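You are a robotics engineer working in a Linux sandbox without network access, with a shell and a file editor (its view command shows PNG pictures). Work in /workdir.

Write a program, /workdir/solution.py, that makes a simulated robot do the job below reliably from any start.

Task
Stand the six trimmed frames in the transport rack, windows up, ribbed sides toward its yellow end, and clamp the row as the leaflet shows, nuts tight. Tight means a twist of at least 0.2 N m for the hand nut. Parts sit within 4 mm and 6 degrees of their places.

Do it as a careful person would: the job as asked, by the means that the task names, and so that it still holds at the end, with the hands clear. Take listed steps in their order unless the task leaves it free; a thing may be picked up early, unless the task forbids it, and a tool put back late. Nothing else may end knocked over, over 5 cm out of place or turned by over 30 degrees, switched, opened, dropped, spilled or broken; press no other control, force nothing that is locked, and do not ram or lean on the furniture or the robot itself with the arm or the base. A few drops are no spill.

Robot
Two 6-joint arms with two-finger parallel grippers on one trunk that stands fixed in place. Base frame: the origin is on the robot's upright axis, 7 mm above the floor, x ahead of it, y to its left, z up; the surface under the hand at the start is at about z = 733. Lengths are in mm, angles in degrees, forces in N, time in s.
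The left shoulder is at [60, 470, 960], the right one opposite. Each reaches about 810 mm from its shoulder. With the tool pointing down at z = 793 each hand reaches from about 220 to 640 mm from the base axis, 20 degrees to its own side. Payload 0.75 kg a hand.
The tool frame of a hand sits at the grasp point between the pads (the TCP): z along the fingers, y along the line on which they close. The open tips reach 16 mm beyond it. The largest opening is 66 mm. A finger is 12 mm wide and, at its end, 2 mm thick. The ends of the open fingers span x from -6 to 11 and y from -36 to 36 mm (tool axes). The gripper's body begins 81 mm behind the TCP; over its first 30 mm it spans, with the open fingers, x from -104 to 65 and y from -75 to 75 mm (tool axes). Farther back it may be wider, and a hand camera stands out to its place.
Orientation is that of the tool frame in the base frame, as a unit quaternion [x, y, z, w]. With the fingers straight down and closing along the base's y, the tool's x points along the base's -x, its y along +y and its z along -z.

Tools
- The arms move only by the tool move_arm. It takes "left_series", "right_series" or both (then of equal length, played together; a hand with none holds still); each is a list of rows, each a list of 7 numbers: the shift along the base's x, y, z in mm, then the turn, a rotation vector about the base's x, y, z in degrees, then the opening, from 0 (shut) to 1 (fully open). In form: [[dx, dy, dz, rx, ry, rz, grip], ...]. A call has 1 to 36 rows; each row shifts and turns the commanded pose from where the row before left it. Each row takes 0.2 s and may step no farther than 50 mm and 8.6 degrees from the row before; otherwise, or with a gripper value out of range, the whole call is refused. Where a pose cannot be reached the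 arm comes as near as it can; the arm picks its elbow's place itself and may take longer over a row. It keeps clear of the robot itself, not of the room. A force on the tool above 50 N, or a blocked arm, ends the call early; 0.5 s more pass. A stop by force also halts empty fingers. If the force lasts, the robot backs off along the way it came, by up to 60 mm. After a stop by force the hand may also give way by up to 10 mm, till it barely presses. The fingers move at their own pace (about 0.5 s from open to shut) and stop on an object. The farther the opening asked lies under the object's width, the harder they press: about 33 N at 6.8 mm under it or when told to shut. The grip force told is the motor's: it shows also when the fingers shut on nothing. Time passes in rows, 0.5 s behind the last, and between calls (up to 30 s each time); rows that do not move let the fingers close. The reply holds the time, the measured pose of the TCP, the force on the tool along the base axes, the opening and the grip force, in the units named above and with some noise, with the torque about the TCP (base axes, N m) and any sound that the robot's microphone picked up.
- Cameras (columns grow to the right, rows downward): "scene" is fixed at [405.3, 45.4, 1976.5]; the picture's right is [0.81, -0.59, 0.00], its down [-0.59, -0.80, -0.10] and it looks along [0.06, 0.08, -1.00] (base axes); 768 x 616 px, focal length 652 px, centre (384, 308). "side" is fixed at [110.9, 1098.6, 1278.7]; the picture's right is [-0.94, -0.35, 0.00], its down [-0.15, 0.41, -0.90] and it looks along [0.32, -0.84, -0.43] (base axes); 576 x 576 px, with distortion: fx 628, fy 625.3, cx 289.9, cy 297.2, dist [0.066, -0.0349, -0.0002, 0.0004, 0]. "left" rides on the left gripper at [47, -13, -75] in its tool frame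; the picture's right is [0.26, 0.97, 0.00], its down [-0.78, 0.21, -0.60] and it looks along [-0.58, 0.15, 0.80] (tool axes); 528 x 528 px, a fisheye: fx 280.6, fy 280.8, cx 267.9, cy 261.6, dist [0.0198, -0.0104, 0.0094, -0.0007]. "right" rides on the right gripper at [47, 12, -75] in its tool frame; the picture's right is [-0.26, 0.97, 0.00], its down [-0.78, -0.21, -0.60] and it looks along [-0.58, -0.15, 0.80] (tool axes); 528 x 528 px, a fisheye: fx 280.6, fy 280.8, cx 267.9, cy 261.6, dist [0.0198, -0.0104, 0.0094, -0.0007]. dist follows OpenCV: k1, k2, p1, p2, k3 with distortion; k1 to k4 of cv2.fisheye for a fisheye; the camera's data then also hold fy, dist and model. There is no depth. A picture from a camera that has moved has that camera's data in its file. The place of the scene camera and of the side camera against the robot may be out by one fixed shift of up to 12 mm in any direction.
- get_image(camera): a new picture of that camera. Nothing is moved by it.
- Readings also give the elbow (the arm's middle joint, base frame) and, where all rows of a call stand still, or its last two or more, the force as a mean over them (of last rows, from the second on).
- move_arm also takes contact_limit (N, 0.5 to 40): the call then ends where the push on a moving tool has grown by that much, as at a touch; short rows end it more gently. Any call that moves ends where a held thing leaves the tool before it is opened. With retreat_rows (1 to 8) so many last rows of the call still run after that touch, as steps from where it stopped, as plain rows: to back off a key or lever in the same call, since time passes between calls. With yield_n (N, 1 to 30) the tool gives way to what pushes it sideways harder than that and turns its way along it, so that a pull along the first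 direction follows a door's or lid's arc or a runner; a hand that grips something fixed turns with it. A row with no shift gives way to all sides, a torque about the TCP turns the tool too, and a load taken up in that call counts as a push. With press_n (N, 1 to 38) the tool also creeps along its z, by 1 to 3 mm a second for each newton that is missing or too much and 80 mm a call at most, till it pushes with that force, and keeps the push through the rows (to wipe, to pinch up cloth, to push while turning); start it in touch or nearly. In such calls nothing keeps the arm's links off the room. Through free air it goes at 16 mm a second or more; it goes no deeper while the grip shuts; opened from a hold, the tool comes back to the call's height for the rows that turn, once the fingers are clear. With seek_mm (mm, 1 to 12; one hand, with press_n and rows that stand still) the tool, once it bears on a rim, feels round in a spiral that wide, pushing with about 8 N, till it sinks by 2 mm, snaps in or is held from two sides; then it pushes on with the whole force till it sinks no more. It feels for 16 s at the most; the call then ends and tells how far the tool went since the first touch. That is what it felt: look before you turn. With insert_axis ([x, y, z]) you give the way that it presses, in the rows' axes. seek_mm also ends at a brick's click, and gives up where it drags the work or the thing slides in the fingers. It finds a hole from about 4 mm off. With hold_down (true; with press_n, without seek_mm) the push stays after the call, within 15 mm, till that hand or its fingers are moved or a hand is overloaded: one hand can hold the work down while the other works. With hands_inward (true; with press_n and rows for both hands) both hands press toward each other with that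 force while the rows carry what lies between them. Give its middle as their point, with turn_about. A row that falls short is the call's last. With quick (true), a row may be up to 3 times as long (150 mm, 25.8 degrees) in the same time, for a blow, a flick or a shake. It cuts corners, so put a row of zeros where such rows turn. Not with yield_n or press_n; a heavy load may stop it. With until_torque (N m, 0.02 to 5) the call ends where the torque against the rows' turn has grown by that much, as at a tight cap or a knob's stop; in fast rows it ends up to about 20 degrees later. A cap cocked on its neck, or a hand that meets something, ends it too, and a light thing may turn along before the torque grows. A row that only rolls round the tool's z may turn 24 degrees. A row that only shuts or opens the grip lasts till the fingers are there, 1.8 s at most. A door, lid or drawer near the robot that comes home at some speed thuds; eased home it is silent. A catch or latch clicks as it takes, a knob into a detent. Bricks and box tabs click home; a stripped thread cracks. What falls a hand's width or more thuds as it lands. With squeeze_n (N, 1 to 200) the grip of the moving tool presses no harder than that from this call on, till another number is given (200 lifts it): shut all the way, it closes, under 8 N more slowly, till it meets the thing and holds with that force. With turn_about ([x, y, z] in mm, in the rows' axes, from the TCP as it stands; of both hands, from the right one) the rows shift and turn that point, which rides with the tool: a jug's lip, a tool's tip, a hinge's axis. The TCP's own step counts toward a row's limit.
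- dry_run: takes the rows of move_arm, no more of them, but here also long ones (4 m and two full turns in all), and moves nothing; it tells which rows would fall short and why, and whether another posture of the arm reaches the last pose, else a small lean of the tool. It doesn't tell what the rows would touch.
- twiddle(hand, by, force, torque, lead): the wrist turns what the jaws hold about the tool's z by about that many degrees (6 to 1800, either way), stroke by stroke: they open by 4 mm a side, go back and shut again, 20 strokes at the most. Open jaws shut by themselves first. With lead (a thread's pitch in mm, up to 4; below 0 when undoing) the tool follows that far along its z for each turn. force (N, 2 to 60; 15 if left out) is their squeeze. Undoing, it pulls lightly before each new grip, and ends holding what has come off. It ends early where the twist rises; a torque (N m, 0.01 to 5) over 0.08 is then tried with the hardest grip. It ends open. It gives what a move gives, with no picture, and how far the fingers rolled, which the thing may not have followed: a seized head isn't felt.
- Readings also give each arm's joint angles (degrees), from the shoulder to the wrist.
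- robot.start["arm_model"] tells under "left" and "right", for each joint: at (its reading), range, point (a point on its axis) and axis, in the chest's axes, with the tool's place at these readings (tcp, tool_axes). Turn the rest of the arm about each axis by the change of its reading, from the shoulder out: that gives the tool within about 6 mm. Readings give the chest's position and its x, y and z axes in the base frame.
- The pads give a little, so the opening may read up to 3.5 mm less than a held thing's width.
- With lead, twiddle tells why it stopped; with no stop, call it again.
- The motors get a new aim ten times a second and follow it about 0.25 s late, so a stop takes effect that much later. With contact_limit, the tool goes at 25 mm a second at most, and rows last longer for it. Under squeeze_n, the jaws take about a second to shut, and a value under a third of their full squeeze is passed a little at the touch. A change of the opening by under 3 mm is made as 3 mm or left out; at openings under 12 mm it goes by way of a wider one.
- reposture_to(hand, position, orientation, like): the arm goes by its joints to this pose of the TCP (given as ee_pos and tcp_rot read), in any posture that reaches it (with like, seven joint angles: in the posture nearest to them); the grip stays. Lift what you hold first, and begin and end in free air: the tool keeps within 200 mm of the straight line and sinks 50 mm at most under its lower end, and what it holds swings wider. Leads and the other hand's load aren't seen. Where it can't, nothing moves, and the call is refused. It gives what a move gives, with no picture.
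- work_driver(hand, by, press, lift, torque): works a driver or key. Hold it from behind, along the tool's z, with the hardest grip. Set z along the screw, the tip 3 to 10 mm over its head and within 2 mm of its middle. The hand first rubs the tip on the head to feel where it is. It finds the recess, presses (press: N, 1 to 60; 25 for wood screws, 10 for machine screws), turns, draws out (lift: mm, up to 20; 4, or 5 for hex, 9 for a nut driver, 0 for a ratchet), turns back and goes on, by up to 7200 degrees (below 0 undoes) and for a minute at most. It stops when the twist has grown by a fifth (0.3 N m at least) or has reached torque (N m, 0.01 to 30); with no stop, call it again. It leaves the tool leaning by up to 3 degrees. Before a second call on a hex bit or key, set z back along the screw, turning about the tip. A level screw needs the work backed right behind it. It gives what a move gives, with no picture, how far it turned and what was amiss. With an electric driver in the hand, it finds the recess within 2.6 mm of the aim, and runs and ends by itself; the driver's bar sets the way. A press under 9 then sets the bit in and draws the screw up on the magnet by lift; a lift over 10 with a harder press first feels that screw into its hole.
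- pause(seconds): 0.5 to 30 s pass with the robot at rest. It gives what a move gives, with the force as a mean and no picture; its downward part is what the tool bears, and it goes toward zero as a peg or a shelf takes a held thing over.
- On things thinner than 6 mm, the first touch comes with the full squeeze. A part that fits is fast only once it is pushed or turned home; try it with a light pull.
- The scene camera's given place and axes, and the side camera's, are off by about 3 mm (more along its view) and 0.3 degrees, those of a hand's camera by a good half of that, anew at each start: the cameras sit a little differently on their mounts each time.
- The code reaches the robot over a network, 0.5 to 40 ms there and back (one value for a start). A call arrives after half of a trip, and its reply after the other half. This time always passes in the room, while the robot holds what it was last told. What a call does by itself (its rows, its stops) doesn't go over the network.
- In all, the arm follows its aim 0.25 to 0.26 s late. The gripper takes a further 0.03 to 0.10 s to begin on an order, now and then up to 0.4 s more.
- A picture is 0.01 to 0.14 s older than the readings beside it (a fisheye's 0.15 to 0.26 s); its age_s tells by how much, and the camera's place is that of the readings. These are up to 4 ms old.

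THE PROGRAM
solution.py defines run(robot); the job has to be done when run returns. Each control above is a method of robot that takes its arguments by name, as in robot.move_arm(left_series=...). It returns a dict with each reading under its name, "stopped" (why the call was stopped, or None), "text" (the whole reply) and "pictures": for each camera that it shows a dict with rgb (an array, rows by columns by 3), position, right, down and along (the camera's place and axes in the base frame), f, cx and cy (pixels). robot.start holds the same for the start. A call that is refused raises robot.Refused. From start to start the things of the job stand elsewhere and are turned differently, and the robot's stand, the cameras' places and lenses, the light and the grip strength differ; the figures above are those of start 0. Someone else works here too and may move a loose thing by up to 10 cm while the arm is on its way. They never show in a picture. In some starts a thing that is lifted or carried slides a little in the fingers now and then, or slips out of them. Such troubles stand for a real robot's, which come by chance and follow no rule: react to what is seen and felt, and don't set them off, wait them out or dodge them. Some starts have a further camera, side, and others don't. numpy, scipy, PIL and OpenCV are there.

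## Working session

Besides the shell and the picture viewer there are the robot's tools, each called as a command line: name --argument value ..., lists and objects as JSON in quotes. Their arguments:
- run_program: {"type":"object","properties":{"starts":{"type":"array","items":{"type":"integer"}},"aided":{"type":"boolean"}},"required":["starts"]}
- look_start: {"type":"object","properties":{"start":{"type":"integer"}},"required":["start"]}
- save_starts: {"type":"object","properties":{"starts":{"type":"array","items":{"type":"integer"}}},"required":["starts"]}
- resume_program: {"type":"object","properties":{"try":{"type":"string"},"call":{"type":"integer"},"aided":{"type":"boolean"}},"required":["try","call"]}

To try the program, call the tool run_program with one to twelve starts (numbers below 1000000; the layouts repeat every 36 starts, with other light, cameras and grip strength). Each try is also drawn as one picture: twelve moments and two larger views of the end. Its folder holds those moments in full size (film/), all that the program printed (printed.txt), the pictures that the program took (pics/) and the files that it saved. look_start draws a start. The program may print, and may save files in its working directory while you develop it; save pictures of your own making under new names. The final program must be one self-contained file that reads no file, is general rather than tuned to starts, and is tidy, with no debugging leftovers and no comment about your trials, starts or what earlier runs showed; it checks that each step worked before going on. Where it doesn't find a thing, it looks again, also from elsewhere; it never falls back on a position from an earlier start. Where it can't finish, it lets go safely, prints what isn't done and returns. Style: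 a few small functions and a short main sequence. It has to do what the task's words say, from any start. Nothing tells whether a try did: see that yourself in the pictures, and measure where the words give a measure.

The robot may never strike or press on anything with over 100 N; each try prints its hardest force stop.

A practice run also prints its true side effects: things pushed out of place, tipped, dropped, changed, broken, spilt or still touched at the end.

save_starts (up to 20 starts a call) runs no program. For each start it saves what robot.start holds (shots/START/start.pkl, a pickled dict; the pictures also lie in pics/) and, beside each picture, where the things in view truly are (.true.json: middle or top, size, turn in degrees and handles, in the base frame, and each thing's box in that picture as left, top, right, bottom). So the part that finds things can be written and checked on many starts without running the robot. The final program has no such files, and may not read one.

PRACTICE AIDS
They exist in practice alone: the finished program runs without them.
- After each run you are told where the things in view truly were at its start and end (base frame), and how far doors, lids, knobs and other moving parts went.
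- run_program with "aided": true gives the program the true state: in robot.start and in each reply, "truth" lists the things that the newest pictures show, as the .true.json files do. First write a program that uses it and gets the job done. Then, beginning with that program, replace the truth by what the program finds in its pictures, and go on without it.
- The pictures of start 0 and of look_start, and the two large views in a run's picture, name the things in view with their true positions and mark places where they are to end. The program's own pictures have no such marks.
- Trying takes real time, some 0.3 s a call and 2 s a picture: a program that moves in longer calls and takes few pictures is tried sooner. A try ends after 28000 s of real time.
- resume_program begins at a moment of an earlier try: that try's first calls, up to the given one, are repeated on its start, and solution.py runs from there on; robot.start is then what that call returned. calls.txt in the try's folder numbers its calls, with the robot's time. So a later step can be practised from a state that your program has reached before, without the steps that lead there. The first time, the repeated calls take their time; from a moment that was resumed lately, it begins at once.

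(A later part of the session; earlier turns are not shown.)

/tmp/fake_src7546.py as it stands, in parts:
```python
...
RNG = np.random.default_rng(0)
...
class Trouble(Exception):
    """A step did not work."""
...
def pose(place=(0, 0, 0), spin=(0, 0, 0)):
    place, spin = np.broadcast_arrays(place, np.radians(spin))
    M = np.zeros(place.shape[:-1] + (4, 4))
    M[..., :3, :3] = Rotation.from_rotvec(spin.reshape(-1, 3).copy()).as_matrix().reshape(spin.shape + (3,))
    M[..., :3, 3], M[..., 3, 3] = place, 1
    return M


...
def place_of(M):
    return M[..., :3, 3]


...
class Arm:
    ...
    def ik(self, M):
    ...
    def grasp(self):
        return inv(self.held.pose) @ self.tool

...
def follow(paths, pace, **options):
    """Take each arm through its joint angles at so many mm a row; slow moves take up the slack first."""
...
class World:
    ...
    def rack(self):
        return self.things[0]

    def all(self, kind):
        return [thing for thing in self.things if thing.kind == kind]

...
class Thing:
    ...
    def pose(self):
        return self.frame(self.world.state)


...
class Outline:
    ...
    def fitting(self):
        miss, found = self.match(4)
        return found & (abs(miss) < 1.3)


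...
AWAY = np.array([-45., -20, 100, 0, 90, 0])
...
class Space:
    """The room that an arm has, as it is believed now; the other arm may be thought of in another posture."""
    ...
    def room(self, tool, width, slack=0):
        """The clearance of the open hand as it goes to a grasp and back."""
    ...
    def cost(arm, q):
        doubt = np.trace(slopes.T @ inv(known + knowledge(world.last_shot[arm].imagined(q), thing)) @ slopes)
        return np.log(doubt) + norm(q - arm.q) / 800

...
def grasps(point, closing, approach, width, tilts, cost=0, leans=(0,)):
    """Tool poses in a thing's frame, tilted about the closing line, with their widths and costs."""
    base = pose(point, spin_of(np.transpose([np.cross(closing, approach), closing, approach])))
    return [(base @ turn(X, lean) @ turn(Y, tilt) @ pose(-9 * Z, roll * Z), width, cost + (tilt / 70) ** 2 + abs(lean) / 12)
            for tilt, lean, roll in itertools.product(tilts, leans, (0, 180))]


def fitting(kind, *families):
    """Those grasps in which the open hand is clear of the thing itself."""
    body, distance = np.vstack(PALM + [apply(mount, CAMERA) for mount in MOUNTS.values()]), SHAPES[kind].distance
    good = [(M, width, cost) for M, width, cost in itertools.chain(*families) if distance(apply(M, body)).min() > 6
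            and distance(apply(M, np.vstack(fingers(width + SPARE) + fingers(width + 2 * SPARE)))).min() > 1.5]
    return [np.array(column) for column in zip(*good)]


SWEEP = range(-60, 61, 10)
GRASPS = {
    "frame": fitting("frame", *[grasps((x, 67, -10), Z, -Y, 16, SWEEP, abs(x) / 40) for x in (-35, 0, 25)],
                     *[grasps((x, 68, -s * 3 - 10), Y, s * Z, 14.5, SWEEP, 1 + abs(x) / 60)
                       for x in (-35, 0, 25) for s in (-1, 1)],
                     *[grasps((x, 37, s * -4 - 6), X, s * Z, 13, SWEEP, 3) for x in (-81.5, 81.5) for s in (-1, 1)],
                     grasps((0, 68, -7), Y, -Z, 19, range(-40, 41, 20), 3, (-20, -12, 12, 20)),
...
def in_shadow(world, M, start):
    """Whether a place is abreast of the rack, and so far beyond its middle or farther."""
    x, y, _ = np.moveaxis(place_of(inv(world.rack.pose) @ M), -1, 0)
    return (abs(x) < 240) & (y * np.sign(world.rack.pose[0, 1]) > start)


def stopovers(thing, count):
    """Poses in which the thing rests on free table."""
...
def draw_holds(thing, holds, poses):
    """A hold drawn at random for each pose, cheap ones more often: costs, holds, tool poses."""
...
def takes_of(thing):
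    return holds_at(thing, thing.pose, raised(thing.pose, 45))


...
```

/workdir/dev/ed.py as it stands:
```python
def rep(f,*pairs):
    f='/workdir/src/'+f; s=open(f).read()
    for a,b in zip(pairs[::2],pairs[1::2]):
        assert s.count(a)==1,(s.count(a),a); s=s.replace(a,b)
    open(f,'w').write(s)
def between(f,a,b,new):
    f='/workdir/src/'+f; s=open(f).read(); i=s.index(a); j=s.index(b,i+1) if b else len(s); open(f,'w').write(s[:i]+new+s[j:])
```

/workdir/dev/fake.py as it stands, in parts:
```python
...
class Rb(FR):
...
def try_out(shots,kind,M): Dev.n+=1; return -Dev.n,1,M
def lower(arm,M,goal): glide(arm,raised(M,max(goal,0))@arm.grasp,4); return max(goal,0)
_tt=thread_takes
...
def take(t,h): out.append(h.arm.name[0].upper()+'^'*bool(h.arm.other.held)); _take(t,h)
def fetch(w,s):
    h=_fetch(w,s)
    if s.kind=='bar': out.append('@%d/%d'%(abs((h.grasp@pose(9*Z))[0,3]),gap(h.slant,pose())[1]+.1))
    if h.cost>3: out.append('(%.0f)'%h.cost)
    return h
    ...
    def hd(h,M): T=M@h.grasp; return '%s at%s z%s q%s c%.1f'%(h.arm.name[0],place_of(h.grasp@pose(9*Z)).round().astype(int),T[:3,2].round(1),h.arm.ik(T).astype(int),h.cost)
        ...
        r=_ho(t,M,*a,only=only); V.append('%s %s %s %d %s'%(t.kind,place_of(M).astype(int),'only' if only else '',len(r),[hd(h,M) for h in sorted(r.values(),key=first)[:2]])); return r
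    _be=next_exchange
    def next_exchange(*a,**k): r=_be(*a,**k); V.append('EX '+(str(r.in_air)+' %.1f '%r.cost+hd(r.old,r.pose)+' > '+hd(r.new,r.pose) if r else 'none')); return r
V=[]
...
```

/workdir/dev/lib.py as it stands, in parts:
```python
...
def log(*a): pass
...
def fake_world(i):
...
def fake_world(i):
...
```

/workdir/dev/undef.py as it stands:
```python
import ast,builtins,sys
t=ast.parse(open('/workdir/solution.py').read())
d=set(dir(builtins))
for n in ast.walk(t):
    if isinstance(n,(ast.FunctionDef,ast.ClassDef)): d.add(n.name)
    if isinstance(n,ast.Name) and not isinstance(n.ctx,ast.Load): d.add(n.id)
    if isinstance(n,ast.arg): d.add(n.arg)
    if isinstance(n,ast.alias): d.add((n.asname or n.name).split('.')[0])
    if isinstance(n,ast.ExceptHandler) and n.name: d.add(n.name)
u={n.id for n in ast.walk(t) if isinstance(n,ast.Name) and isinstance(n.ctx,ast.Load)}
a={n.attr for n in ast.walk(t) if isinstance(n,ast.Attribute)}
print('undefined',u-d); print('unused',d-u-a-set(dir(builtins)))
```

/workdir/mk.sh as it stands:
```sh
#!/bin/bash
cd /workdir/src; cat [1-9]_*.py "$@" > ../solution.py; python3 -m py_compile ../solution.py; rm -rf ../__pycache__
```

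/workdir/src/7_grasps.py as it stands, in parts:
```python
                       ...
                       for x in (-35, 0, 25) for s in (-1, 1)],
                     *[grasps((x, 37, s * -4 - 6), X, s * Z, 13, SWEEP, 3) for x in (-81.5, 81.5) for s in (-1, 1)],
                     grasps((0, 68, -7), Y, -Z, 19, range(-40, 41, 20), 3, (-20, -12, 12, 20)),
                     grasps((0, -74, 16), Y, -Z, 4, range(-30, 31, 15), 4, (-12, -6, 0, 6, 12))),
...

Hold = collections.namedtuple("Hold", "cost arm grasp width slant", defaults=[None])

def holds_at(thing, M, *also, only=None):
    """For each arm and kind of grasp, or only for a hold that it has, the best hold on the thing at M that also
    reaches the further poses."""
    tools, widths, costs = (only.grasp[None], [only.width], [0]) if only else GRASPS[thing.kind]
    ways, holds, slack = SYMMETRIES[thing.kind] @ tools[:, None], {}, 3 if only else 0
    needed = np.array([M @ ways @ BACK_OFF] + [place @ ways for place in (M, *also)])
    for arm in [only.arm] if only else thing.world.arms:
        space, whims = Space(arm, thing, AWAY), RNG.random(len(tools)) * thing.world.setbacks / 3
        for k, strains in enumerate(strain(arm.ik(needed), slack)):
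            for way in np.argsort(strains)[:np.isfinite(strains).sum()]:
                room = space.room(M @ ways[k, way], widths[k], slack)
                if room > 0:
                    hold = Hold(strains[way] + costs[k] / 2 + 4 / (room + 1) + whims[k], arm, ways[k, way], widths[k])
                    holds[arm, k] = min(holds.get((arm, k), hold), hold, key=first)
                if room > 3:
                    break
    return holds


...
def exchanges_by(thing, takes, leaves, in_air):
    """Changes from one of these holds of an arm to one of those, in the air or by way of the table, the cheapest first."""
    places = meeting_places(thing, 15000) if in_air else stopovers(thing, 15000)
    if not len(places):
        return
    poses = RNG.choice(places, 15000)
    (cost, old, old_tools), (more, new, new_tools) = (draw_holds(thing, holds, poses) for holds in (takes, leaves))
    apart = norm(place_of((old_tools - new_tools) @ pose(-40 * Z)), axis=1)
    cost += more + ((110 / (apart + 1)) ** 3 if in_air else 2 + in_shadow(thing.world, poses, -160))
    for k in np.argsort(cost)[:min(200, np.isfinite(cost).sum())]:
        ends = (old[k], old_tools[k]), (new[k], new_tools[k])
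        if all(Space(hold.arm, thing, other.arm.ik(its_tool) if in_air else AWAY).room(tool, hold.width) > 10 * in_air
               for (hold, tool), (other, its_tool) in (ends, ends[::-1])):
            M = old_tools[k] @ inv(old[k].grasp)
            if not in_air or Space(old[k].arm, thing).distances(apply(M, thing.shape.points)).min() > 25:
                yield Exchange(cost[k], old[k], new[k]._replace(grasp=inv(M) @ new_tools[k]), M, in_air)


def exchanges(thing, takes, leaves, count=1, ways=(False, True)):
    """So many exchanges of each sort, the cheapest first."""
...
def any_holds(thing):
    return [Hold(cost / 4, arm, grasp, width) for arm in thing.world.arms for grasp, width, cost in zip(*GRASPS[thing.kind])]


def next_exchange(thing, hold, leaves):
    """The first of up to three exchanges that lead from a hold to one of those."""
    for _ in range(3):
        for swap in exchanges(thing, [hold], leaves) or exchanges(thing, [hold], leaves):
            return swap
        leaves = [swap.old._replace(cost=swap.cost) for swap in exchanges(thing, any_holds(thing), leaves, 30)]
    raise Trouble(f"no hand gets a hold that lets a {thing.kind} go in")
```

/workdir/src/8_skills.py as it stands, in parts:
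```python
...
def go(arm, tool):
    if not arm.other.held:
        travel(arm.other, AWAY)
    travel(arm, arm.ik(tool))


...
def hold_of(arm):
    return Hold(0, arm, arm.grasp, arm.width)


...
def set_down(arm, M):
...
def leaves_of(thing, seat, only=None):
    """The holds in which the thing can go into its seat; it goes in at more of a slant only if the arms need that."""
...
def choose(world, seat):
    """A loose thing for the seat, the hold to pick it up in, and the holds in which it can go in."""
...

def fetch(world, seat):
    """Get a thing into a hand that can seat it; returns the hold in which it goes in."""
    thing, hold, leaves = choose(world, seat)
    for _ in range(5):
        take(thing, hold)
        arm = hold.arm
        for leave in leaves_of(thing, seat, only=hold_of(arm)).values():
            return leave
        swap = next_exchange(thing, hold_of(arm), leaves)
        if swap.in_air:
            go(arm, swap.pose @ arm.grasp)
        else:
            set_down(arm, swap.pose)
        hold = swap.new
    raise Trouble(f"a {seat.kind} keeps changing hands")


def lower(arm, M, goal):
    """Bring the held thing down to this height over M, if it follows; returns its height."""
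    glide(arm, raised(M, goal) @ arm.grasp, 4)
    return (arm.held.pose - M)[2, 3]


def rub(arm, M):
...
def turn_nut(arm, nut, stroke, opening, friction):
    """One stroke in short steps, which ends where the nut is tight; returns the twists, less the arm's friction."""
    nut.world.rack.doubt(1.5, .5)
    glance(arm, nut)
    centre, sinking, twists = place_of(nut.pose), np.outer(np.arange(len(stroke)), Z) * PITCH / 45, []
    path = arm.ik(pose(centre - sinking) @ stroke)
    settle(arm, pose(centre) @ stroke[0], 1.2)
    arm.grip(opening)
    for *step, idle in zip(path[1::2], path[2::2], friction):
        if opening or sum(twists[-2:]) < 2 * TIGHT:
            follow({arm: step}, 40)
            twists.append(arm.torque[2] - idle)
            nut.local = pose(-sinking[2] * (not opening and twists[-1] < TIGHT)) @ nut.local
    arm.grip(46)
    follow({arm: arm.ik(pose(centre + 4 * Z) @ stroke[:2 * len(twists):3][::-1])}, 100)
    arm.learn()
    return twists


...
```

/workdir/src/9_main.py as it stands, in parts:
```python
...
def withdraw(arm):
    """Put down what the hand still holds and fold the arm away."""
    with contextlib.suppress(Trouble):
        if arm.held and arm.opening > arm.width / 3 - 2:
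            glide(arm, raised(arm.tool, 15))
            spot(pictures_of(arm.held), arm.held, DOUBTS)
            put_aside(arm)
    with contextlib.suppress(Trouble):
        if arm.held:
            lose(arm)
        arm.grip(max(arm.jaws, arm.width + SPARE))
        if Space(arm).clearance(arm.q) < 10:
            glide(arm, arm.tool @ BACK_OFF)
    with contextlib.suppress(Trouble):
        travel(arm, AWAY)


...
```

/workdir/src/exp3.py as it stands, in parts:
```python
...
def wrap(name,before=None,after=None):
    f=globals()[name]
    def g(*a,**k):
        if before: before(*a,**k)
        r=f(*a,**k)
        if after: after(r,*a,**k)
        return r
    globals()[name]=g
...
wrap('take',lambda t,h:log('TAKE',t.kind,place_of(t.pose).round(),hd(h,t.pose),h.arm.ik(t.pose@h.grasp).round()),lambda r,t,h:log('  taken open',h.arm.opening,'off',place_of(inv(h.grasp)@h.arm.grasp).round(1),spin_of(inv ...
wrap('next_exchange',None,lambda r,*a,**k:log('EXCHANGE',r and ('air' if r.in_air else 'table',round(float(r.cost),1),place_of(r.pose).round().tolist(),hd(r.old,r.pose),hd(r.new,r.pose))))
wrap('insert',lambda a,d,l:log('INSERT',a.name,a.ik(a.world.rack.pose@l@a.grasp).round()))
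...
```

```bash
cd /workdir/src && PYTHONPATH=../dev python3 - <<'E'
from ed import *
between('8_skills.py','def fetch(world, seat):','def lower(','''def fetch(world, seat):
    """Get a thing into a hand that can seat it; returns the hold in which it goes in."""
    thing, hold, leaves = choose(world, seat)
    for attempt in range(5):
        take(thing, hold)
        arm = hold.arm
        plans = list(leaves_of(thing, seat, only=hold_of(arm)).values())
        if not plans or plans[0].cost > min(leaves, key=first).cost + 3 + 2 * attempt:
            plans += next_exchanges(thing, hold_of(arm), leaves)
        if not plans:
            break
        plan = min(plans, key=first)
        if isinstance(plan, Hold):
            return plan
        if plan.in_air:
            go(arm, plan.pose @ arm.grasp)
        else:
            set_down(arm, plan.pose)
        hold = plan.new
    raise Trouble(f"no hand gets a hold that lets a {seat.kind} go in")


''')
between('7_grasps.py','def next_exchange(',None,'''def next_exchanges(thing, hold, leaves):
    """The beginnings of the shortest chains of up to three exchanges that lead from a hold to one of those."""
    for _ in range(3):
        swaps = exchanges(thing, [hold], leaves) or exchanges(thing, [hold], leaves)
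        if swaps:
            return swaps
        leaves = [swap.old._replace(cost=swap.cost) for swap in exchanges(thing, any_holds(thing), leaves, 30)]
    return []


''')
rep('exp3.py',"wrap('next_exchange',None,lambda r,*a,**k:log('EXCHANGE',r and ('air' if r.in_air else 'table',round(float(r.cost),1),place_of(r.pose).round().tolist(),hd(r.old,r.pose),hd(r.new,r.pose))))",
"wrap('next_exchanges',None,lambda rs,*a,**k:log('EXCHANGE',*[('air' if r.in_air else 'table',round(float(r.cost),1),place_of(r.pose).round().tolist(),hd(r.old,r.pose),hd(r.new,r.pose)) for r in rs[:1]]))")
rep('8_skills.py','''            follow({arm: step}, 40)
''','''            with contextlib.suppress(Trouble):
                follow({arm: step}, 40)
''')
E
cd /workdir; sed -i 's/_be=next_exchange$/_be=next_exchanges/; s/def next_exchange(\*a,\*\*k): r=_be(\*a,\*\*k);/def next_exchanges(*a,**k): rs=_be(*a,**k); r=rs and rs[0];/; s/if r else .none.)); return r$/if r else "none")); return rs/' dev/fake.py; grep -n "next_exch" dev/fake.py; cat dev/lib.py; ./mk.sh; python3 dev/undef.py
```

```text
37:    _be=next_exchanges
38:    def next_exchanges(*a,**k): rs=_be(*a,**k); r=rs and rs[0]; V.append('EX '+(str(r.in_air)+' %.1f '%r.cost+hd(r.old,r.pose)+' > '+hd(r.new,r.pose) if r else "none")); return rs
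import sys,glob,json,pickle,os
os.environ['OPENBLAS_NUM_THREADS']='1'
src=''.join(open(f).read() for f in sorted(glob.glob('/workdir/src/[1-9]_*.py')))+open('/workdir/src/hook.py').read()
_f='/tmp/fake_src%d.py'%os.getpid(); open(_f,'w').write(src); exec(compile(src,_f,'exec'))
cv2.setNumThreads(1)
def log(*a): pass
Dev.save=False
def load(f):
    if isinstance(f,int): f=sorted(glob.glob(f'/workdir/runs/*_start{f}/survey.pkl'))[-1]
    w,shots,truth=undump(f)
    for s in shots: s.jitter=w.jitter if hasattr(w,'jitter') else w.jitters[0] if hasattr(w,'jitters') else s.jitter; s.rgb=cv2.GaussianBlur(np.float32(s.rgb),(0,0),.7) if not hasattr(s,"clear") else np.float32(s.rgb); s.clear=s.clear_view()
    Dev.truth=truth
    return w,shots,truth
HAVE=sorted({int(f.split('start')[1].split('/')[0]) for f in glob.glob('/workdir/runs/*/survey.pkl')})
class FR:
    def __init__(s,i): s.start=pickle.load(open(f'/workdir/shots/{i%36}/start.pkl','rb')); s.t=0
_load=load
def load(f):
    w0,shots,truth=_load(f); w=World(FR(0))
    for s in shots:
        s.jitter=w.jitters[0]; s.world=w; s.arm=s.arm and w.arms[w0.arms.index(s.arm)]; s.postures={w.arms[w0.arms.index(a)]:p for a,p in s.postures.items()}
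    return w,shots,truth
def fake_world(i):
    w=World(FR(i)); th={}
    for f in glob.glob(f'/workdir/shots/{i}/pics/*.true.json'):
        for t in json.load(open(f))['things']:
            if t['name'] in NAMES and abs(t['centre'][1])<750: th[t['name'],tuple(t['centre'])]=true_pose(t)
    th=sorted(th.values(),key=lambda p:p[0]!='rack'); R=th[0][1]
    w.state[w.height]=R[2,3]-740
    for k,M in th: Thing(w,k,M,[1,1,0,0,0,1])
    w.area=Delaunay(np.vstack([apply(t.pose,t.shape.corners)[:,:2]+d for t in w.things for d in((-15,0),(0,50),(0,-50))]))
    if not w.all('leaflet'):
        R=R@turn(Z,180*(R[1,0]>0)); Thing(w,'leaflet',R@pose((-25,225,0))@resting('leaflet',60),[1,1,0,0,0,1])
    for a in w.arms: a.read=a.wanted=AWAY; a.command=a.fk(AWAY)
    return w
_fw=fake_world; _try_out=try_out
def fake_world(i):
    w=_fw(i); f=f'/workdir/shots/{i}/leaflet.npy'; t=w.all('leaflet')[0]
    if abs(abs((inv(w.rack.pose)@t.pose)[1,3])-225)>.01: return w
    if not os.path.exists(f):
        class Rb(FR):
            def pause(s,**k): return s.start
            def get_image(s,**k): return s.start
        w.robot=Rb(i); s=Shot(w); w.colours[TABLE]=table_colour(s); w.things.remove(t); _spot([s],w.rack,[(0,0)]); r=max((_try_out([s],'leaflet',pose(RNG.normal(size=3)*(20,25,0)+(50,0,0))@pose(place_of(t.pose))@turn(Z,RNG.normal()*6)@pose(-place_of(t.pose))@t.pose if k>2 else Evidence([s]).search(SHAPES['leaflet'],resting('leaflet',60),[])[1]) for k in range(40)),key=first); print('leaflet',i,r[:2],place_of(inv(w.rack.pose)@r[2])); np.save(f,inv(w.rack.pose)@r[2]); return fake_world(i)
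    t.put(w.rack.pose@np.load(f),w,ON_TABLE); return w
def rec(f):
    if not os.path.exists(f): r,n=f.split(':'); f=sorted(glob.glob(f'/workdir/runs/{r[:3]}_start{r[4:]}/v{n}*.rec'))[0]
    w,shots,thing,doubts,Dev.truth,Dev.rack,who=undump(f); return w,shots,thing,doubts,who
def zoom(shot,thing,size=620,gamma=.55,margin=25,dots=True):
    w=shot.world; P=shot.pixels(apply(thing.pose,thing.shape.points)).clip(0,528); c=(P.min(0)+P.max(0))/2; h=np.ptp(P,axis=0).max()/2+margin; k=size/2/h
    A=np.array([[k,0,size/2-k*c[0]],[0,k,size/2-k*c[1]]]); im=cv2.warpAffine((255*(shot.rgb[:,:,::-1]/255)**gamma).astype(np.uint8),A,(size,size),flags=cv2.INTER_CUBIC)
    for o in outlines_of([shot],w.things) if dots else ():
        for p,ok in zip(o.pixels(w.state),o.fitting()):
            x,y=np.round(A@[*p,1]).astype(int)
            if 1<x<size and 1<y<size: im[y-1:y+2,x-1:x+2]=((0,255,255) if ok else (255,0,255) if thing.kind=='nut' else (0,0,255)) if o.thing is thing else ((255,255,0) if ok else (255,0,128))
    m=cv2.warpAffine(shot.clear,A,(size,size)); im[cv2.morphologyEx(m,cv2.MORPH_GRADIENT,np.ones((2,2)))>0]=(255,128,0)
    return im
def sheet(rows,f='/tmp/m.png'):
    n=max(map(len,rows)); cv2.imwrite(f,np.vstack([np.hstack(r+[0*r[0]]*(n-len(r))) for r in rows]))
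undefined set()
unused {'__init__', 'run', '_'}
```

```bash
cd /workdir && cat > /tmp/t1.py <<'E'
exec(open('/workdir/dev/lib.py').read())
w=fake_world(14)
t=max(w.all('frame'),key=lambda t:t.pose[0,3]); print(t.pose.round(2))
def tr(name,*fam):
    g=fitting('frame',*fam)
    if not g: print(name,'none fit'); return
    GRASPS['frame']=g
    h=takes_of(t); print(name,len(g[0]),[(k[0].name,place_of(v.grasp@pose(9*Z)).round().tolist(),(t.pose@v.grasp)[:3,2].round(2).tolist(),round(v.cost,1),v.arm.ik(t.pose@v.grasp).round().tolist()) for k,v in sorted(h.items(),key=lambda kv:kv[1].cost)[:3]])
for y in (22,25,28,31,34,37):
  for z in (-2,0):
    tr('side%d %d'%(y,z),*[grasps((x,y,z),X,-Z,13,SWEEP,3) for x in (-81.5,81.5)])
for z in (-7,-6,-5,-4):
  for x in (-35,0,25):
    tr('lean%d %d'%(z,x),grasps((x, 68, z), Y, -Z, 19, range(-40, 41, 20), 3, (-20, -12, 12, 20)))
E
python3 /tmp/t1.py
```

```text
[[   0.17   -0.98    0.    749.22]
 [   0.98    0.17    0.   -286.11]
 [   0.      0.      1.    755.  ]
 [   0.      0.      0.      1.  ]]
side22 -2 12 [('right', [-82.0, 22.0, -2.0], [0.49, -0.09, -0.87], np.float64(2.8), [13.0, 61.0, 53.0, -18.0, 39.0, 34.0]), ('right', [-82.0, 22.0, -2.0], [0.49, -0.09, -0.87], np.float64(3.0), [13.0, 61.0, 53.0, -18.0, 39.0, -146.0])]
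side22 0 12 [('right', [-82.0, 22.0, 0.0], [0.49, -0.09, -0.87], np.float64(2.7), [13.0, 60.0, 53.0, -18.0, 40.0, 34.0]), ('right', [-82.0, 22.0, 0.0], [0.49, -0.09, -0.87], np.float64(2.9), [13.0, 60.0, 53.0, -18.0, 40.0, -146.0])]
side25 -2 22 [('right', [-82.0, 25.0, -2.0], [0.34, -0.06, -0.94], np.float64(4.5), [12.0, 68.0, 35.0, -9.0, 58.0, 25.0]), ('right', [-82.0, 25.0, -2.0], [0.34, -0.06, -0.94], np.float64(4.8), [12.0, 68.0, 35.0, -9.0, 58.0, -155.0])]
side25 0 26 [('right', [-82.0, 25.0, 0.0], [0.49, -0.09, -0.87], np.float64(2.6), [13.0, 60.0, 55.0, -18.0, 39.0, 34.0]), ('right', [-82.0, 25.0, 0.0], [0.49, -0.09, -0.87], np.float64(2.8), [13.0, 60.0, 55.0, -18.0, 39.0, -146.0]), ('right', [-82.0, 25.0, 0.0], [0.34, -0.06, -0.94], np.float64(4.3), [12.0, 68.0, 35.0, -9.0, 59.0, 25.0])]
side28 -2 22 [('right', [-82.0, 28.0, -2.0], [0.34, -0.06, -0.94], np.float64(4.0), [12.0, 67.0, 38.0, -9.0, 57.0, 25.0]), ('right', [-82.0, 28.0, -2.0], [0.34, -0.06, -0.94], np.float64(4.3), [12.0, 67.0, 38.0, -9.0, 57.0, -155.0])]
side28 0 28 [('right', [-82.0, 28.0, 0.0], [0.49, -0.09, -0.87], np.float64(2.6), [13.0, 59.0, 56.0, -18.0, 38.0, 35.0]), ('right', [-82.0, 28.0, 0.0], [0.49, -0.09, -0.87], np.float64(2.8), [13.0, 59.0, 56.0, -18.0, 38.0, -145.0]), ('right', [-82.0, 28.0, 0.0], [0.34, -0.06, -0.94], np.float64(3.8), [12.0, 67.0, 38.0, -9.0, 57.0, 25.0])]
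side31 -2 26 [('right', [-82.0, 31.0, -2.0], [0.34, -0.06, -0.94], np.float64(3.7), [12.0, 66.0, 40.0, -9.0, 56.0, 26.0]), ('right', [-82.0, 31.0, -2.0], [0.34, -0.06, -0.94], np.float64(3.9), [12.0, 66.0, 40.0, -9.0, 56.0, -154.0])]
side31 0 32 [('right', [-82.0, 31.0, 0.0], [0.49, -0.09, -0.87], np.float64(2.5), [13.0, 58.0, 58.0, -19.0, 38.0, 35.0]), ('right', [-82.0, 31.0, 0.0], [0.49, -0.09, -0.87], np.float64(2.7), [13.0, 58.0, 58.0, -19.0, 38.0, -145.0]), ('right', [-82.0, 31.0, 0.0], [0.34, -0.06, -0.94], np.float64(3.5), [12.0, 65.0, 40.0, -9.0, 56.0, 26.0])]
side34 -2 28 []
side34 0 28 []
side37 -2 28 []
side37 0 30 []
lean-7 -35 31 []
lean-7 0 35 []
lean-7 25 34 []
lean-6 -35 28 [('right', [-35.0, 68.0, -6.0], [0.25, 0.3, -0.92], np.float64(6.7), [10.0, 62.0, 49.0, 19.0, 52.0, -82.0]), ('right', [-35.0, 68.0, -6.0], [0.25, 0.3, -0.92], np.float64(6.7), [10.0, 62.0, 49.0, 19.0, 52.0, 98.0])]
lean-6 0 30 [('right', [0.0, 68.0, -6.0], [0.25, 0.3, -0.92], np.float64(7.5), [13.0, 66.0, 41.0, 17.0, 55.0, -77.0]), ('right', [0.0, 68.0, -6.0], [0.25, 0.3, -0.92], np.float64(7.5), [13.0, 66.0, 41.0, 17.0, 55.0, 103.0])]
lean-6 25 29 []
lean-5 -35 29 [('right', [-35.0, 68.0, -5.0], [0.25, 0.3, -0.92], np.float64(4.8), [10.0, 62.0, 50.0, 19.0, 52.0, -82.0]), ('right', [-35.0, 68.0, -5.0], [0.25, 0.3, -0.92], np.float64(4.8), [10.0, 62.0, 50.0, 19.0, 52.0, 98.0]), ('right', [-35.0, 68.0, -5.0], [0.34, -0.06, -0.94], np.float64(5.2), [18.0, 61.0, 49.0, -12.0, 52.0, -57.0])]
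lean-5 0 30 [('right', [0.0, 68.0, -5.0], [0.25, 0.3, -0.92], np.float64(5.6), [13.0, 66.0, 41.0, 17.0, 55.0, -76.0]), ('right', [0.0, 68.0, -5.0], [0.25, 0.3, -0.92], np.float64(5.6), [13.0, 66.0, 41.0, 17.0, 55.0, 104.0]), ('right', [0.0, 68.0, -5.0], [0.27, 0.61, -0.75], np.float64(6.3), [7.0, 65.0, 49.0, 46.0, 52.0, 77.0])]
lean-5 25 29 [('right', [25.0, 68.0, -5.0], [0.27, 0.61, -0.75], np.float64(7.0), [9.0, 68.0, 44.0, 45.0, 52.0, 81.0])]
lean-4 -35 29 [('right', [-35.0, 68.0, -4.0], [0.25, 0.3, -0.92], np.float64(4.2), [10.0, 62.0, 50.0, 19.0, 52.0, -82.0]), ('right', [-35.0, 68.0, -4.0], [0.25, 0.3, -0.92], np.float64(4.2), [10.0, 62.0, 50.0, 19.0, 52.0, 98.0]), ('right', [-35.0, 68.0, -4.0], [0.34, -0.06, -0.94], np.float64(4.5), [18.0, 61.0, 49.0, -12.0, 52.0, -57.0])]
lean-4 0 30 [('right', [0.0, 68.0, -4.0], [0.25, 0.3, -0.92], np.float64(4.9), [13.0, 66.0, 41.0, 17.0, 55.0, -76.0]), ('right', [0.0, 68.0, -4.0], [0.25, 0.3, -0.92], np.float64(4.9), [13.0, 66.0, 41.0, 17.0, 55.0, 104.0]), ('right', [0.0, 68.0, -4.0], [0.27, 0.61, -0.75], np.float64(5.2), [7.0, 65.0, 49.0, 46.0, 52.0, 77.0])]
lean-4 25 29 [('right', [25.0, 68.0, -4.0], [0.27, 0.61, -0.75], np.float64(5.9), [9.0, 68.0, 44.0, 45.0, 52.0, 81.0]), ('right', [25.0, 68.0, -4.0], [0.38, 0.28, -0.88], np.float64(6.0), [16.0, 62.0, 50.0, 14.0, 42.0, -75.0]), ('right', [25.0, 68.0, -4.0], [0.38, 0.28, -0.88], np.float64(6.1), [16.0, 62.0, 50.0, 14.0, 42.0, 105.0])]
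```

```bash
cd /workdir/src && PYTHONPATH=../dev python3 - <<'E'
from ed import *
rep('7_grasps.py','grasps((x, 37, s * -4 - 6), X','grasps((x, 30, s * -6 - 6), X','grasps((0, 68, -7), Y','grasps((0, 68, -5), Y')
E
cd /workdir; (K="frame" python3 dev/fake.py "[14]"; python3 dev/fake.py "[33]") > /tmp/a.txt 2>&1 & cd /workdir; (K="bar" python3 dev/fake.py "[1]";  python3 dev/fake.py "[35]") > /tmp/b.txt 2>&1; wait; cat /tmp/a.txt /tmp/b.txt; ./mk.sh hook.py exp3.py; cat dev/looks.txt
```

```text
14  fL fLL fL fLR^ fR fR p p t t b n n  53/496
leaflet 33 (np.float64(55.8), np.float64(0.7560975609756098)) [ 24.14 252.55 134.03]
33  fL fLL fL fLR^ fRR fR pL pR tL tLR^ bL@9/0 nL nLXXX<no hand gets a hold that lets a nut go in @fill fetch fetch> Tl22Tr14 98/1103
1  f f f f f f p p t t bLL@8/0 n n  9/101
35  fLXXX<there is no place to put a nut down @clear_behind_rack put_aside> fL fL fL fLR^ fR[5s,5] pL pR[5s,7] tL tLR^ bL@0/0 nL nXXX<no nut can be taken to its place @fill fetch fetch> XXX<no hand can turn a nut @tighten> 99/986
4
```

```bash
cd /workdir; (V=1 K="nut" python3 dev/fake.py "[33]") > /tmp/a.txt 2>&1 & cd /workdir; (V=1 K="nut" python3 dev/fake.py "[35]") > /tmp/b.txt 2>&1; wait; cat /tmp/a.txt /tmp/b.txt | cut -c1-300; cat > /tmp/t1.py <<'E'
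exec(open('/workdir/dev/lib.py').read())
for i in (33,35):
    w=fake_world(i); print(i,w.rack.pose[:2].round(2))
    for t in w.things[1:]: print('  ',t.kind,place_of(t.pose).round(),place_of(inv(w.rack.pose)@t.pose).round())
E
python3 /tmp/t1.py
```

```text
33  f f f f f f p p t t b nL nLR Tl22Tr14 7/228
nut [642 156 749]  8 ['l at[0 0 2] z[ 0.4 -0.3 -0.9] q[ 27  59  56   6  34 -12] c2.7', 'l at[0 0 2] z[ 0.5 -0.3 -0.8] q[ 26  56  63  10  25 -16] c2.7']
nut [642 156 749]  8 ['l at[0 0 2] z[ 0.4 -0.3 -0.9] q[ 27  59  56   6  34 -12] c2.7', 'l at[0 0 2] z[ 0.5 -0.3 -0.8] q[ 26  56  63  10  25 -16] c2.7']
35  fLXXX<there is no place to put a nut down @clear_behind_rack put_aside> f f f f f p p t t b nL nXXX<no nut can be taken to its place @fill fetch fetch> XXX<no hand can turn a nut @tighten> 14/101
33 [[  0.1    0.99   0.   589.  ]
 [ -0.99   0.1    0.    53.  ]]
   frame [580. 294. 809.] [-240.   16.   75.]
   frame [552. 363. 809.] [-312.   -4.   75.]
   frame [612. 422. 809.] [-364.   61.   75.]
   frame [570. 490. 809.] [-437.   27.   75.]
   frame [ 401. -267.  752.] [ 299. -221.   18.]
   frame [ 633. -301.  752.] [356.   7.  18.]
   pad [419. 171. 779.] [-135. -157.   45.]
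   tube [402. 507. 822.] [-471. -139.   88.]
   pad [410. -66. 779.] [ 100. -190.   45.]
   tube [406. 447. 822.] [-411. -141.   88.]
   bar [340.  40. 742.] [ -13. -249.    8.]
   nut [406. 311. 742.] [-276. -155.    8.]
   nut [733. 490. 742.] [-420.  189.    8.]
   board [404. 477. 734.] [-441. -140.    0.]
   leaflet [843.  55. 868.] [ 24. 253. 134.]
35 [[  0.19   0.98   0.   507.  ]
 [ -0.98   0.19   0.    42.  ]]
   frame [485. 267. 816.] [-225.   21.   75.]
   frame [478. 363. 816.] [-321.   33.   75.]
   frame [495. 443. 816.] [-396.   65.   75.]
   frame [441. 550. 816.] [-511.   32.   75.]
   frame [ 438. -342.  759.] [ 364. -141.   18.]
   frame [ 716. -329.  759.] [404. 135.  18.]
   pad [338. 200. 786.] [-187. -136.   45.]
   tube [275. 490. 830.] [-484. -142.   89.]
   pad [378. -58. 786.] [  74. -146.   45.]
   tube [297. 433. 830.] [-424. -132.   89.]
   bar [305.  17. 749.] [ -14. -203.    8.]
   nut [299. 361. 749.] [-353. -143.    8.]
   nut [642. 156. 749.] [-86. 154.   8.]
   board [286. 462. 741.] [-454. -137.    0.]
   leaflet [768. 182. 875.] [-88. 283. 134.]
```

```bash
cd /workdir/src && PYTHONPATH=../dev python3 - <<'E'
from ed import *
rep('7_grasps.py','''"cost arm grasp width slant", defaults=[None])''','''"cost arm grasp width slack slant", defaults=[0, None])''',
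'''{}, 3 if only else 0''','''{}, only.slack if only else 0''',
'''        if all(Space(hold.arm, thing, other.arm.ik(its_tool) if in_air else AWAY).room(tool, hold.width) > 10 * in_air
               for (hold, tool), (other, its_tool) in (ends, ends[::-1])):
''','''        rooms = (Space(hold.arm, thing, other.arm.ik(its_tool) if in_air else AWAY).room(tool, hold.width, hold.slack)
                 for (hold, tool), (other, its_tool) in (ends, ends[::-1]))
        if all(room > 10 * in_air for room in rooms):
''')
rep('8_skills.py','Hold(0, arm, arm.grasp, arm.width)','Hold(0, arm, arm.grasp, arm.width, slack=3)')
E
cd /workdir; (V=1 K="nut" python3 dev/fake.py "[33]") > /tmp/a.txt 2>&1 & cd /workdir; (V=1 K="nut" python3 dev/fake.py "[35]") > /tmp/b.txt 2>&1; wait; cat /tmp/a.txt /tmp/b.txt | cut -c1-300;  ./mk.sh hook.py exp3.py; python3 dev/undef.py; cp -r src bak/src5
```

```text
Traceback (most recent call last):
  File "/workdir/dev/fake.py", line 54, in <module>
    if seat.kind in KINDS: fill(w,seat); continue
                           ~~~~^^^^^^^^
  File "/tmp/fake_src7748.py", line 1444, in fill
    _, arm, grasp, _, slant = fetch(world, seat)
    ^^^^^^^^^^^^^^^^^^^^^^^
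ValueError: too many values to unpack (expected 5)
nut [642 156 749]  8 ['l at[0 0 2] z[ 0.4 -0.3 -0.9] q[ 27  59  56   6  34 -12] c2.7', 'l at[0 0 2] z[ 0.5 -0.3 -0.8] q[ 26  56  63  10  25 -16] c2.7']
nut [642 156 749]  8 ['l at[0 0 2] z[ 0.4 -0.3 -0.9] q[ 27  59  56   6  34 -12] c2.7', 'l at[0 0 2] z[ 0.5 -0.3 -0.8] q[ 26  56  63  10  25 -16] c2.7']
Traceback (most recent call last):
  File "/workdir/dev/fake.py", line 54, in <module>
    if seat.kind in KINDS: fill(w,seat); continue
                           ~~~~^^^^^^^^
  File "/tmp/fake_src7749.py", line 1444, in fill
    _, arm, grasp, _, slant = fetch(world, seat)
    ^^^^^^^^^^^^^^^^^^^^^^^
ValueError: too many values to unpack (expected 5)
undefined set()
unused {'persistent_id', '_', 'persistent_load', 'files', '__getattr__'}
```

```bash
cd /workdir/src && PYTHONPATH=../dev python3 - <<'E'
from ed import *
rep('8_skills.py','_, arm, grasp, _, slant = fetch','_, arm, grasp, *_, slant = fetch')
E
cd /workdir; (V=1 K="nut" python3 dev/fake.py "[33]") > /tmp/a.txt 2>&1 & cd /workdir; (V=1 K="nut" python3 dev/fake.py "[35]") > /tmp/b.txt 2>&1; wait; cat /tmp/a.txt /tmp/b.txt | cut -c1-300;  ./mk.sh hook.py exp3.py; cp src/* bak/src5/
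```

```text
33  f f f f f f p p t t b nL nLR Tl22Tr14 8/228
nut [642 156 749]  8 ['l at[0 0 2] z[ 0.4 -0.3 -0.9] q[ 27  59  56   6  34 -12] c2.7', 'l at[0 0 2] z[ 0.5 -0.3 -0.8] q[ 26  56  63  10  25 -16] c2.7']
nut [642 156 749]  8 ['l at[0 0 2] z[ 0.4 -0.3 -0.9] q[ 27  59  56   6  34 -12] c2.7', 'l at[0 0 2] z[ 0.5 -0.3 -0.8] q[ 26  56  63  10  25 -16] c2.7']
35  fLXXX<there is no place to put a nut down @clear_behind_rack put_aside> f f f f f p p t t b nL nXXX<no nut can be taken to its place @fill fetch fetch> XXX<no hand can turn a nut @tighten> 14/101
```

```bash
cd /workdir; cat > /tmp/t1.py <<'E'
exec(open('/workdir/dev/lib.py').read())
w=fake_world(35); t=max(w.all('nut'),key=lambda t:t.pose[0,3])
h=min(takes_of(t).values(),key=first); print(h.grasp, Space(h.arm,t,AWAY).room(t.pose@h.grasp,30))
print(len(stopovers(t,15000)))
for s in (0,3): print(len(exchanges(t,[h._replace(slack=s)],any_holds(t),ways=[False])))
E
python3 /tmp/t1.py; grep -n "def spot" -A4 dev/fake.py
```

```text
[[ 0.75 -0.5  -0.43  3.9 ]
 [-0.43 -0.87  0.25 -2.25]
 [-0.5  -0.   -0.87 10.29]
 [ 0.    0.    0.    1.  ]] 0.9378221735090619
1853
0
0
9:def spot(shots,thing,doubts):
10-    w=thing.world
11-    if thing.carrier in w.arms: w.state[thing.error]=RNG.normal(size=6)*[.9,.4,.9,.7,.7,.5]
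12-    return 1
13-def try_out(shots,kind,M): Dev.n+=1; return -Dev.n,1,M
```

```bash
cd /workdir; cat > /tmp/t1.py <<'E'
exec(open('/workdir/dev/lib.py').read())
w=fake_world(35); thing=t=max(w.all('nut'),key=lambda t:t.pose[0,3])
h=min(takes_of(t).values(),key=first)
poses=RNG.choice(stopovers(t,15000),15000)
(cost, old, old_tools), (more, new, new_tools) = (draw_holds(thing, holds, poses) for holds in ([h],[x for x in any_holds(t) if x.arm is h.arm]))
cost+=more+2+in_shadow(w,poses,-160)
for k in np.argsort(cost)[:200:10]: print(cost[k].round(2),place_of(poses[k]).round(),h.arm.ik(old_tools[k]).round(),[round(Space(x.arm,t,AWAY).room(T,30),1) for x,T in ((old[k],old_tools[k]),(new[k],new_tools[k]))])
E
python3 /tmp/t1.py
```

```text
5.17 [522. 518. 749.] [ -17.   34.  109.   56.   30. -102.] [np.float64(-16.4), np.float64(-13.1)]
5.19 [527. 505. 749.] [ -17.   41.   96.   41.   49. -114.] [np.float64(-14.0), np.float64(-14.4)]
5.21 [543. 505. 749.] [-13.  35. 107.  55.  25. -93.] [np.float64(-16.1), np.float64(-16.3)]
5.22 [455. 497. 749.] [ -18.   29.  122.   61.   32. -121.] [np.float64(-16.7), np.float64(-16.8)]
5.23 [601. 558. 749.] [ -2.  43.  90. -42.  30.  76.] [np.float64(-13.6), np.float64(-16.3)]
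5.24 [579. 525. 749.] [  0.  38. 100. -47.  22.  74.] [np.float64(-16.3), np.float64(-16.3)]
5.25 [455. 497. 749.] [  7.  26. 128. -79.  22. 121.] [np.float64(-16.4), np.float64(-16.3)]
5.25 [362. 328. 749.] [   7.   27.  125.   48.   42. -137.] [np.float64(-16.7), np.float64(-12.8)]
5.26 [289. 248. 749.] [  28.   31.  118.   32.   53. -146.] [np.float64(-14.9), np.float64(-10.2)]
5.27 [469. 505. 749.] [ -15.   27.  125.   78.   21. -116.] [np.float64(-16.2), np.float64(-15.6)]
5.28 [541. 516. 749.] [ -18.   47.   83.   34.   62. -120.] [np.float64(-16.6), np.float64(-9.1)]
5.28 [351. 347. 749.] [ 42.  26. 129. -49.  41. 140.] [np.float64(-11.6), np.float64(-14.2)]
5.29 [576. 531. 749.] [  4.  43.  89. -43.  43.  97.] [np.float64(-15.6), np.float64(-13.6)]
5.3 [384. 298. 749.] [ 44.  29. 123. -53.  38. 129.] [np.float64(-16.8), np.float64(-15.8)]
5.3 [352. 355. 749.] [ 39.  29. 122. -37.  49. 144.] [np.float64(-12.4), np.float64(-12.7)]
5.31 [587. 531. 749.] [-17.  46.  84.  40.  47. -98.] [np.float64(-9.1), np.float64(-8.5)]
5.31 [632. 480. 749.] [-10.  51.  73.  37.  48. -88.] [np.float64(-6.6), np.float64(-16.0)]
5.32 [577. 554. 749.] [-16.  39.  98.  47.  25. -78.] [np.float64(-16.0), np.float64(-16.2)]
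5.32 [614. 353. 749.] [  5.  45.  86.  38.  31. -70.] [np.float64(-16.3), np.float64(-16.3)]
5.33 [590. 562. 749.] [  1.  48.  80. -39.  51.  99.] [np.float64(-15.6), np.float64(-10.7)]
```

```bash
cd /workdir/src && PYTHONPATH=../dev python3 - <<'E'
from ed import *
rep('7_grasps.py','''    for k in np.argsort(cost)[:min(200, np.isfinite(cost).sum())]:
''','''    for k in np.argsort(cost)[np.unique(np.int32(np.geomspace(1, np.isfinite(cost).sum() + 1.5, 400)))[:-1] - 1]:
''')
E
cd /workdir; (V=1 K="frame" python3 dev/fake.py "[33]") > /tmp/a.txt 2>&1 & cd /workdir; (V=1 K="nut" python3 dev/fake.py "[35]") > /tmp/b.txt 2>&1; wait; cat /tmp/a.txt /tmp/b.txt | cut -c1-300;  ./mk.sh hook.py exp3.py; cp src/* bak/src5/
```

```text
33  fL fLL fL fLR^ fRR fR p p t t b n n  53/501
nut [642 156 749]  8 ['l at[0 0 2] z[ 0.4 -0.3 -0.9] q[ 27  59  56   6  34 -12] c2.7', 'l at[0 0 2] z[ 0.5 -0.3 -0.8] q[ 26  56  63  10  25 -16] c2.7']
nut [642 156 749]  8 ['l at[0 0 2] z[ 0.4 -0.3 -0.9] q[ 27  59  56   6  34 -12] c2.7', 'l at[0 0 2] z[ 0.5 -0.3 -0.8] q[ 26  56  63  10  25 -16] c2.7']
35  fLXXX<there is no place to put a nut down @clear_behind_rack put_aside> f f f f f p p t t b nL nXXX<no nut can be taken to its place @fill fetch fetch> XXX<no hand can turn a nut @tighten> 14/101
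```

```bash
cd /workdir; cat > /tmp/t1.py <<'E'
exec(open('/workdir/dev/lib.py').read())
w=fake_world(35); thing=t=max(w.all('nut'),key=lambda t:t.pose[0,3])
h=min(takes_of(t).values(),key=first)
poses=RNG.choice(stopovers(t,15000),15000)
(cost, old, old_tools), (more, new, new_tools) = (draw_holds(thing, holds, poses) for holds in ([h],[x for x in any_holds(t) if x.arm is h.arm]))
cost+=more+2+in_shadow(w,poses,-160)
print(np.isfinite(cost).sum())
for k in np.argsort(cost)[np.unique(np.int32(np.geomspace(1, np.isfinite(cost).sum() + 1.5, 400)))[:-1] - 1][::12]: print(cost[k].round(2),place_of(poses[k]).round(),place_of(old_tools[k]).round(),old_tools[k][:3,2].round(1),h.arm.ik(old_tools[k]).round(),[round(Space(x.arm,t,AWAY).room(T,30),1) for x,T in ((old[k],old_tools[k]),(new[k],new_tools[k]))])
print(w.table, [(t.kind,place_of(t.pose)) for t in w.things])
E
python3 /tmp/t1.py
```

```text
1367
5.17 [522. 518. 749.] [518. 521. 759.] [ 0.4 -0.3 -0.9] [ -17.   34.  109.   56.   30. -102.] [np.float64(-16.4), np.float64(-13.1)]
5.2 [522. 518. 749.] [520. 522. 759.] [ 0.2 -0.5 -0.9] [ -19.   40.   96.   41.   50. -116.] [np.float64(-16.7), np.float64(-13.2)]
5.22 [576. 564. 749.] [573. 561. 759.] [ 0.3  0.4 -0.9] [ -2.  40.  97. -46.  28.  82.] [np.float64(-15.1), np.float64(-6.6)]
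5.23 [362. 328. 749.] [361. 333. 759.] [ 0.  -0.5 -0.9] [   7.   25.  131.   60.   35. -136.] [np.float64(-15.9), np.float64(-14.4)]
5.24 [290. 306. 749.] [287. 302. 759.] [ 0.3  0.4 -0.9] [ 56.  25. 132. -44.  43. 147.] [np.float64(-5.4), np.float64(-0.2)]
5.25 [455. 497. 749.] [452. 494. 759.] [ 0.4  0.3 -0.9] [  7.  26. 128. -79.  22. 121.] [np.float64(-16.4), np.float64(-16.3)]
5.26 [282. 311. 749.] [280. 306. 759.] [ 0.2  0.5 -0.9] [ 54.  27. 127. -33.  49. 152.] [np.float64(-14.5), np.float64(2.8)]
5.27 [599. 521. 749.] [595. 518. 759.] [ 0.4  0.3 -0.9] [  0.  41.  95. -41.  23.  66.] [np.float64(-16.5), np.float64(-5.7)]
5.29 [590. 562. 749.] [586. 564. 759.] [ 0.4 -0.3 -0.9] [-18.  43.  91.  44.  33. -84.] [np.float64(-10.9), np.float64(-9.9)]
5.31 [378. 309. 749.] [382. 311. 759.] [-0.4 -0.2 -0.9] [  15.   38.  102.   22.   65. -151.] [np.float64(-16.8), np.float64(-14.8)]
5.32 [587. 519. 749.] [583. 521. 759.] [ 0.4 -0.3 -0.9] [-13.  41.  95.  45.  30. -83.] [np.float64(-16.7), np.float64(-16.1)]
5.35 [573. 526. 749.] [570. 529. 759.] [ 0.4 -0.3 -0.9] [-16.  42.  94.  45.  37. -94.] [np.float64(-15.8), np.float64(-15.9)]
5.39 [284. 259. 749.] [280. 259. 759.] [ 0.5  0.  -0.9] [ 61.  21. 142. -82.  28. 144.] [np.float64(-14.4), np.float64(-14.8)]
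5.44 [354. 367. 749.] [358. 368. 759.] [-0.5 -0.1 -0.9] [  11.   35.  108.   14.   65. -163.] [np.float64(-16.0), np.float64(-14.3)]
5.49 [526. 515. 749.] [523. 518. 759.] [ 0.4 -0.3 -0.9] [ -17.   36.  106.   52.   33. -104.] [np.float64(-16.4), np.float64(-23.7)]
5.56 [528. 508. 749.] [529. 504. 759.] [-0.1  0.5 -0.9] [  7.  48.  81. -31.  67. 127.] [np.float64(-16.5), np.float64(-16.6)]
5.69 [643. 428. 749.] [640. 431. 759.] [ 0.3 -0.4 -0.9] [ -5.  52.  72.  36.  46. -81.] [np.float64(-12.9), np.float64(-9.1)]
5.85 [658. 415. 749.] [653. 414. 759.] [ 0.5  0.1 -0.9] [ 10.  49.  78. -28.  29.  49.] [np.float64(-10.3), np.float64(-16.6)]
6.31 [681. 469. 749.] [678. 465. 759.] [ 0.3  0.4 -0.9] [  9.  64.  47. -32.  62.  83.] [np.float64(-7.3), np.float64(-4.3)]
7.4 [616. 231. 749.] [613. 228. 759.] [ 0.3  0.4 -0.9] [ 33.  64.  46. -32.  67.  92.] [np.float64(1.0), np.float64(-16.4)]
[[  1.   0.   0.   0.]
 [  0.   1.   0.   0.]
 [  0.   0.   1. 741.]
 [  0.   0.   0.   1.]] [('rack', array([507.,  42., 741.])), ('frame', array([484.87, 267.34, 816.  ])), ('frame', array([478., 363., 816.])), ('frame', array([494.97, 442.61, 816.  ])), ('frame', array([441.42, 549.61, 816.  ])), ('frame', array([ 437.66, -342.13,  759.  ])), ('frame', array([ 716.2 , -329.32,  759.  ])), ('pad', array([338., 200., 786.])), ('tube', array([275., 490., 830.])), ('pad', array([378., -58., 786.])), ('tube', array([297., 433., 830.])), ('bar', array([305.,  17., 749.])), ('nut', array([299., 361., 749.])), ('nut', array([642., 156., 749.])), ('board', array([286., 462., 741.])), ('leaflet', array([768.  , 182.27, 874.7 ]))]
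```

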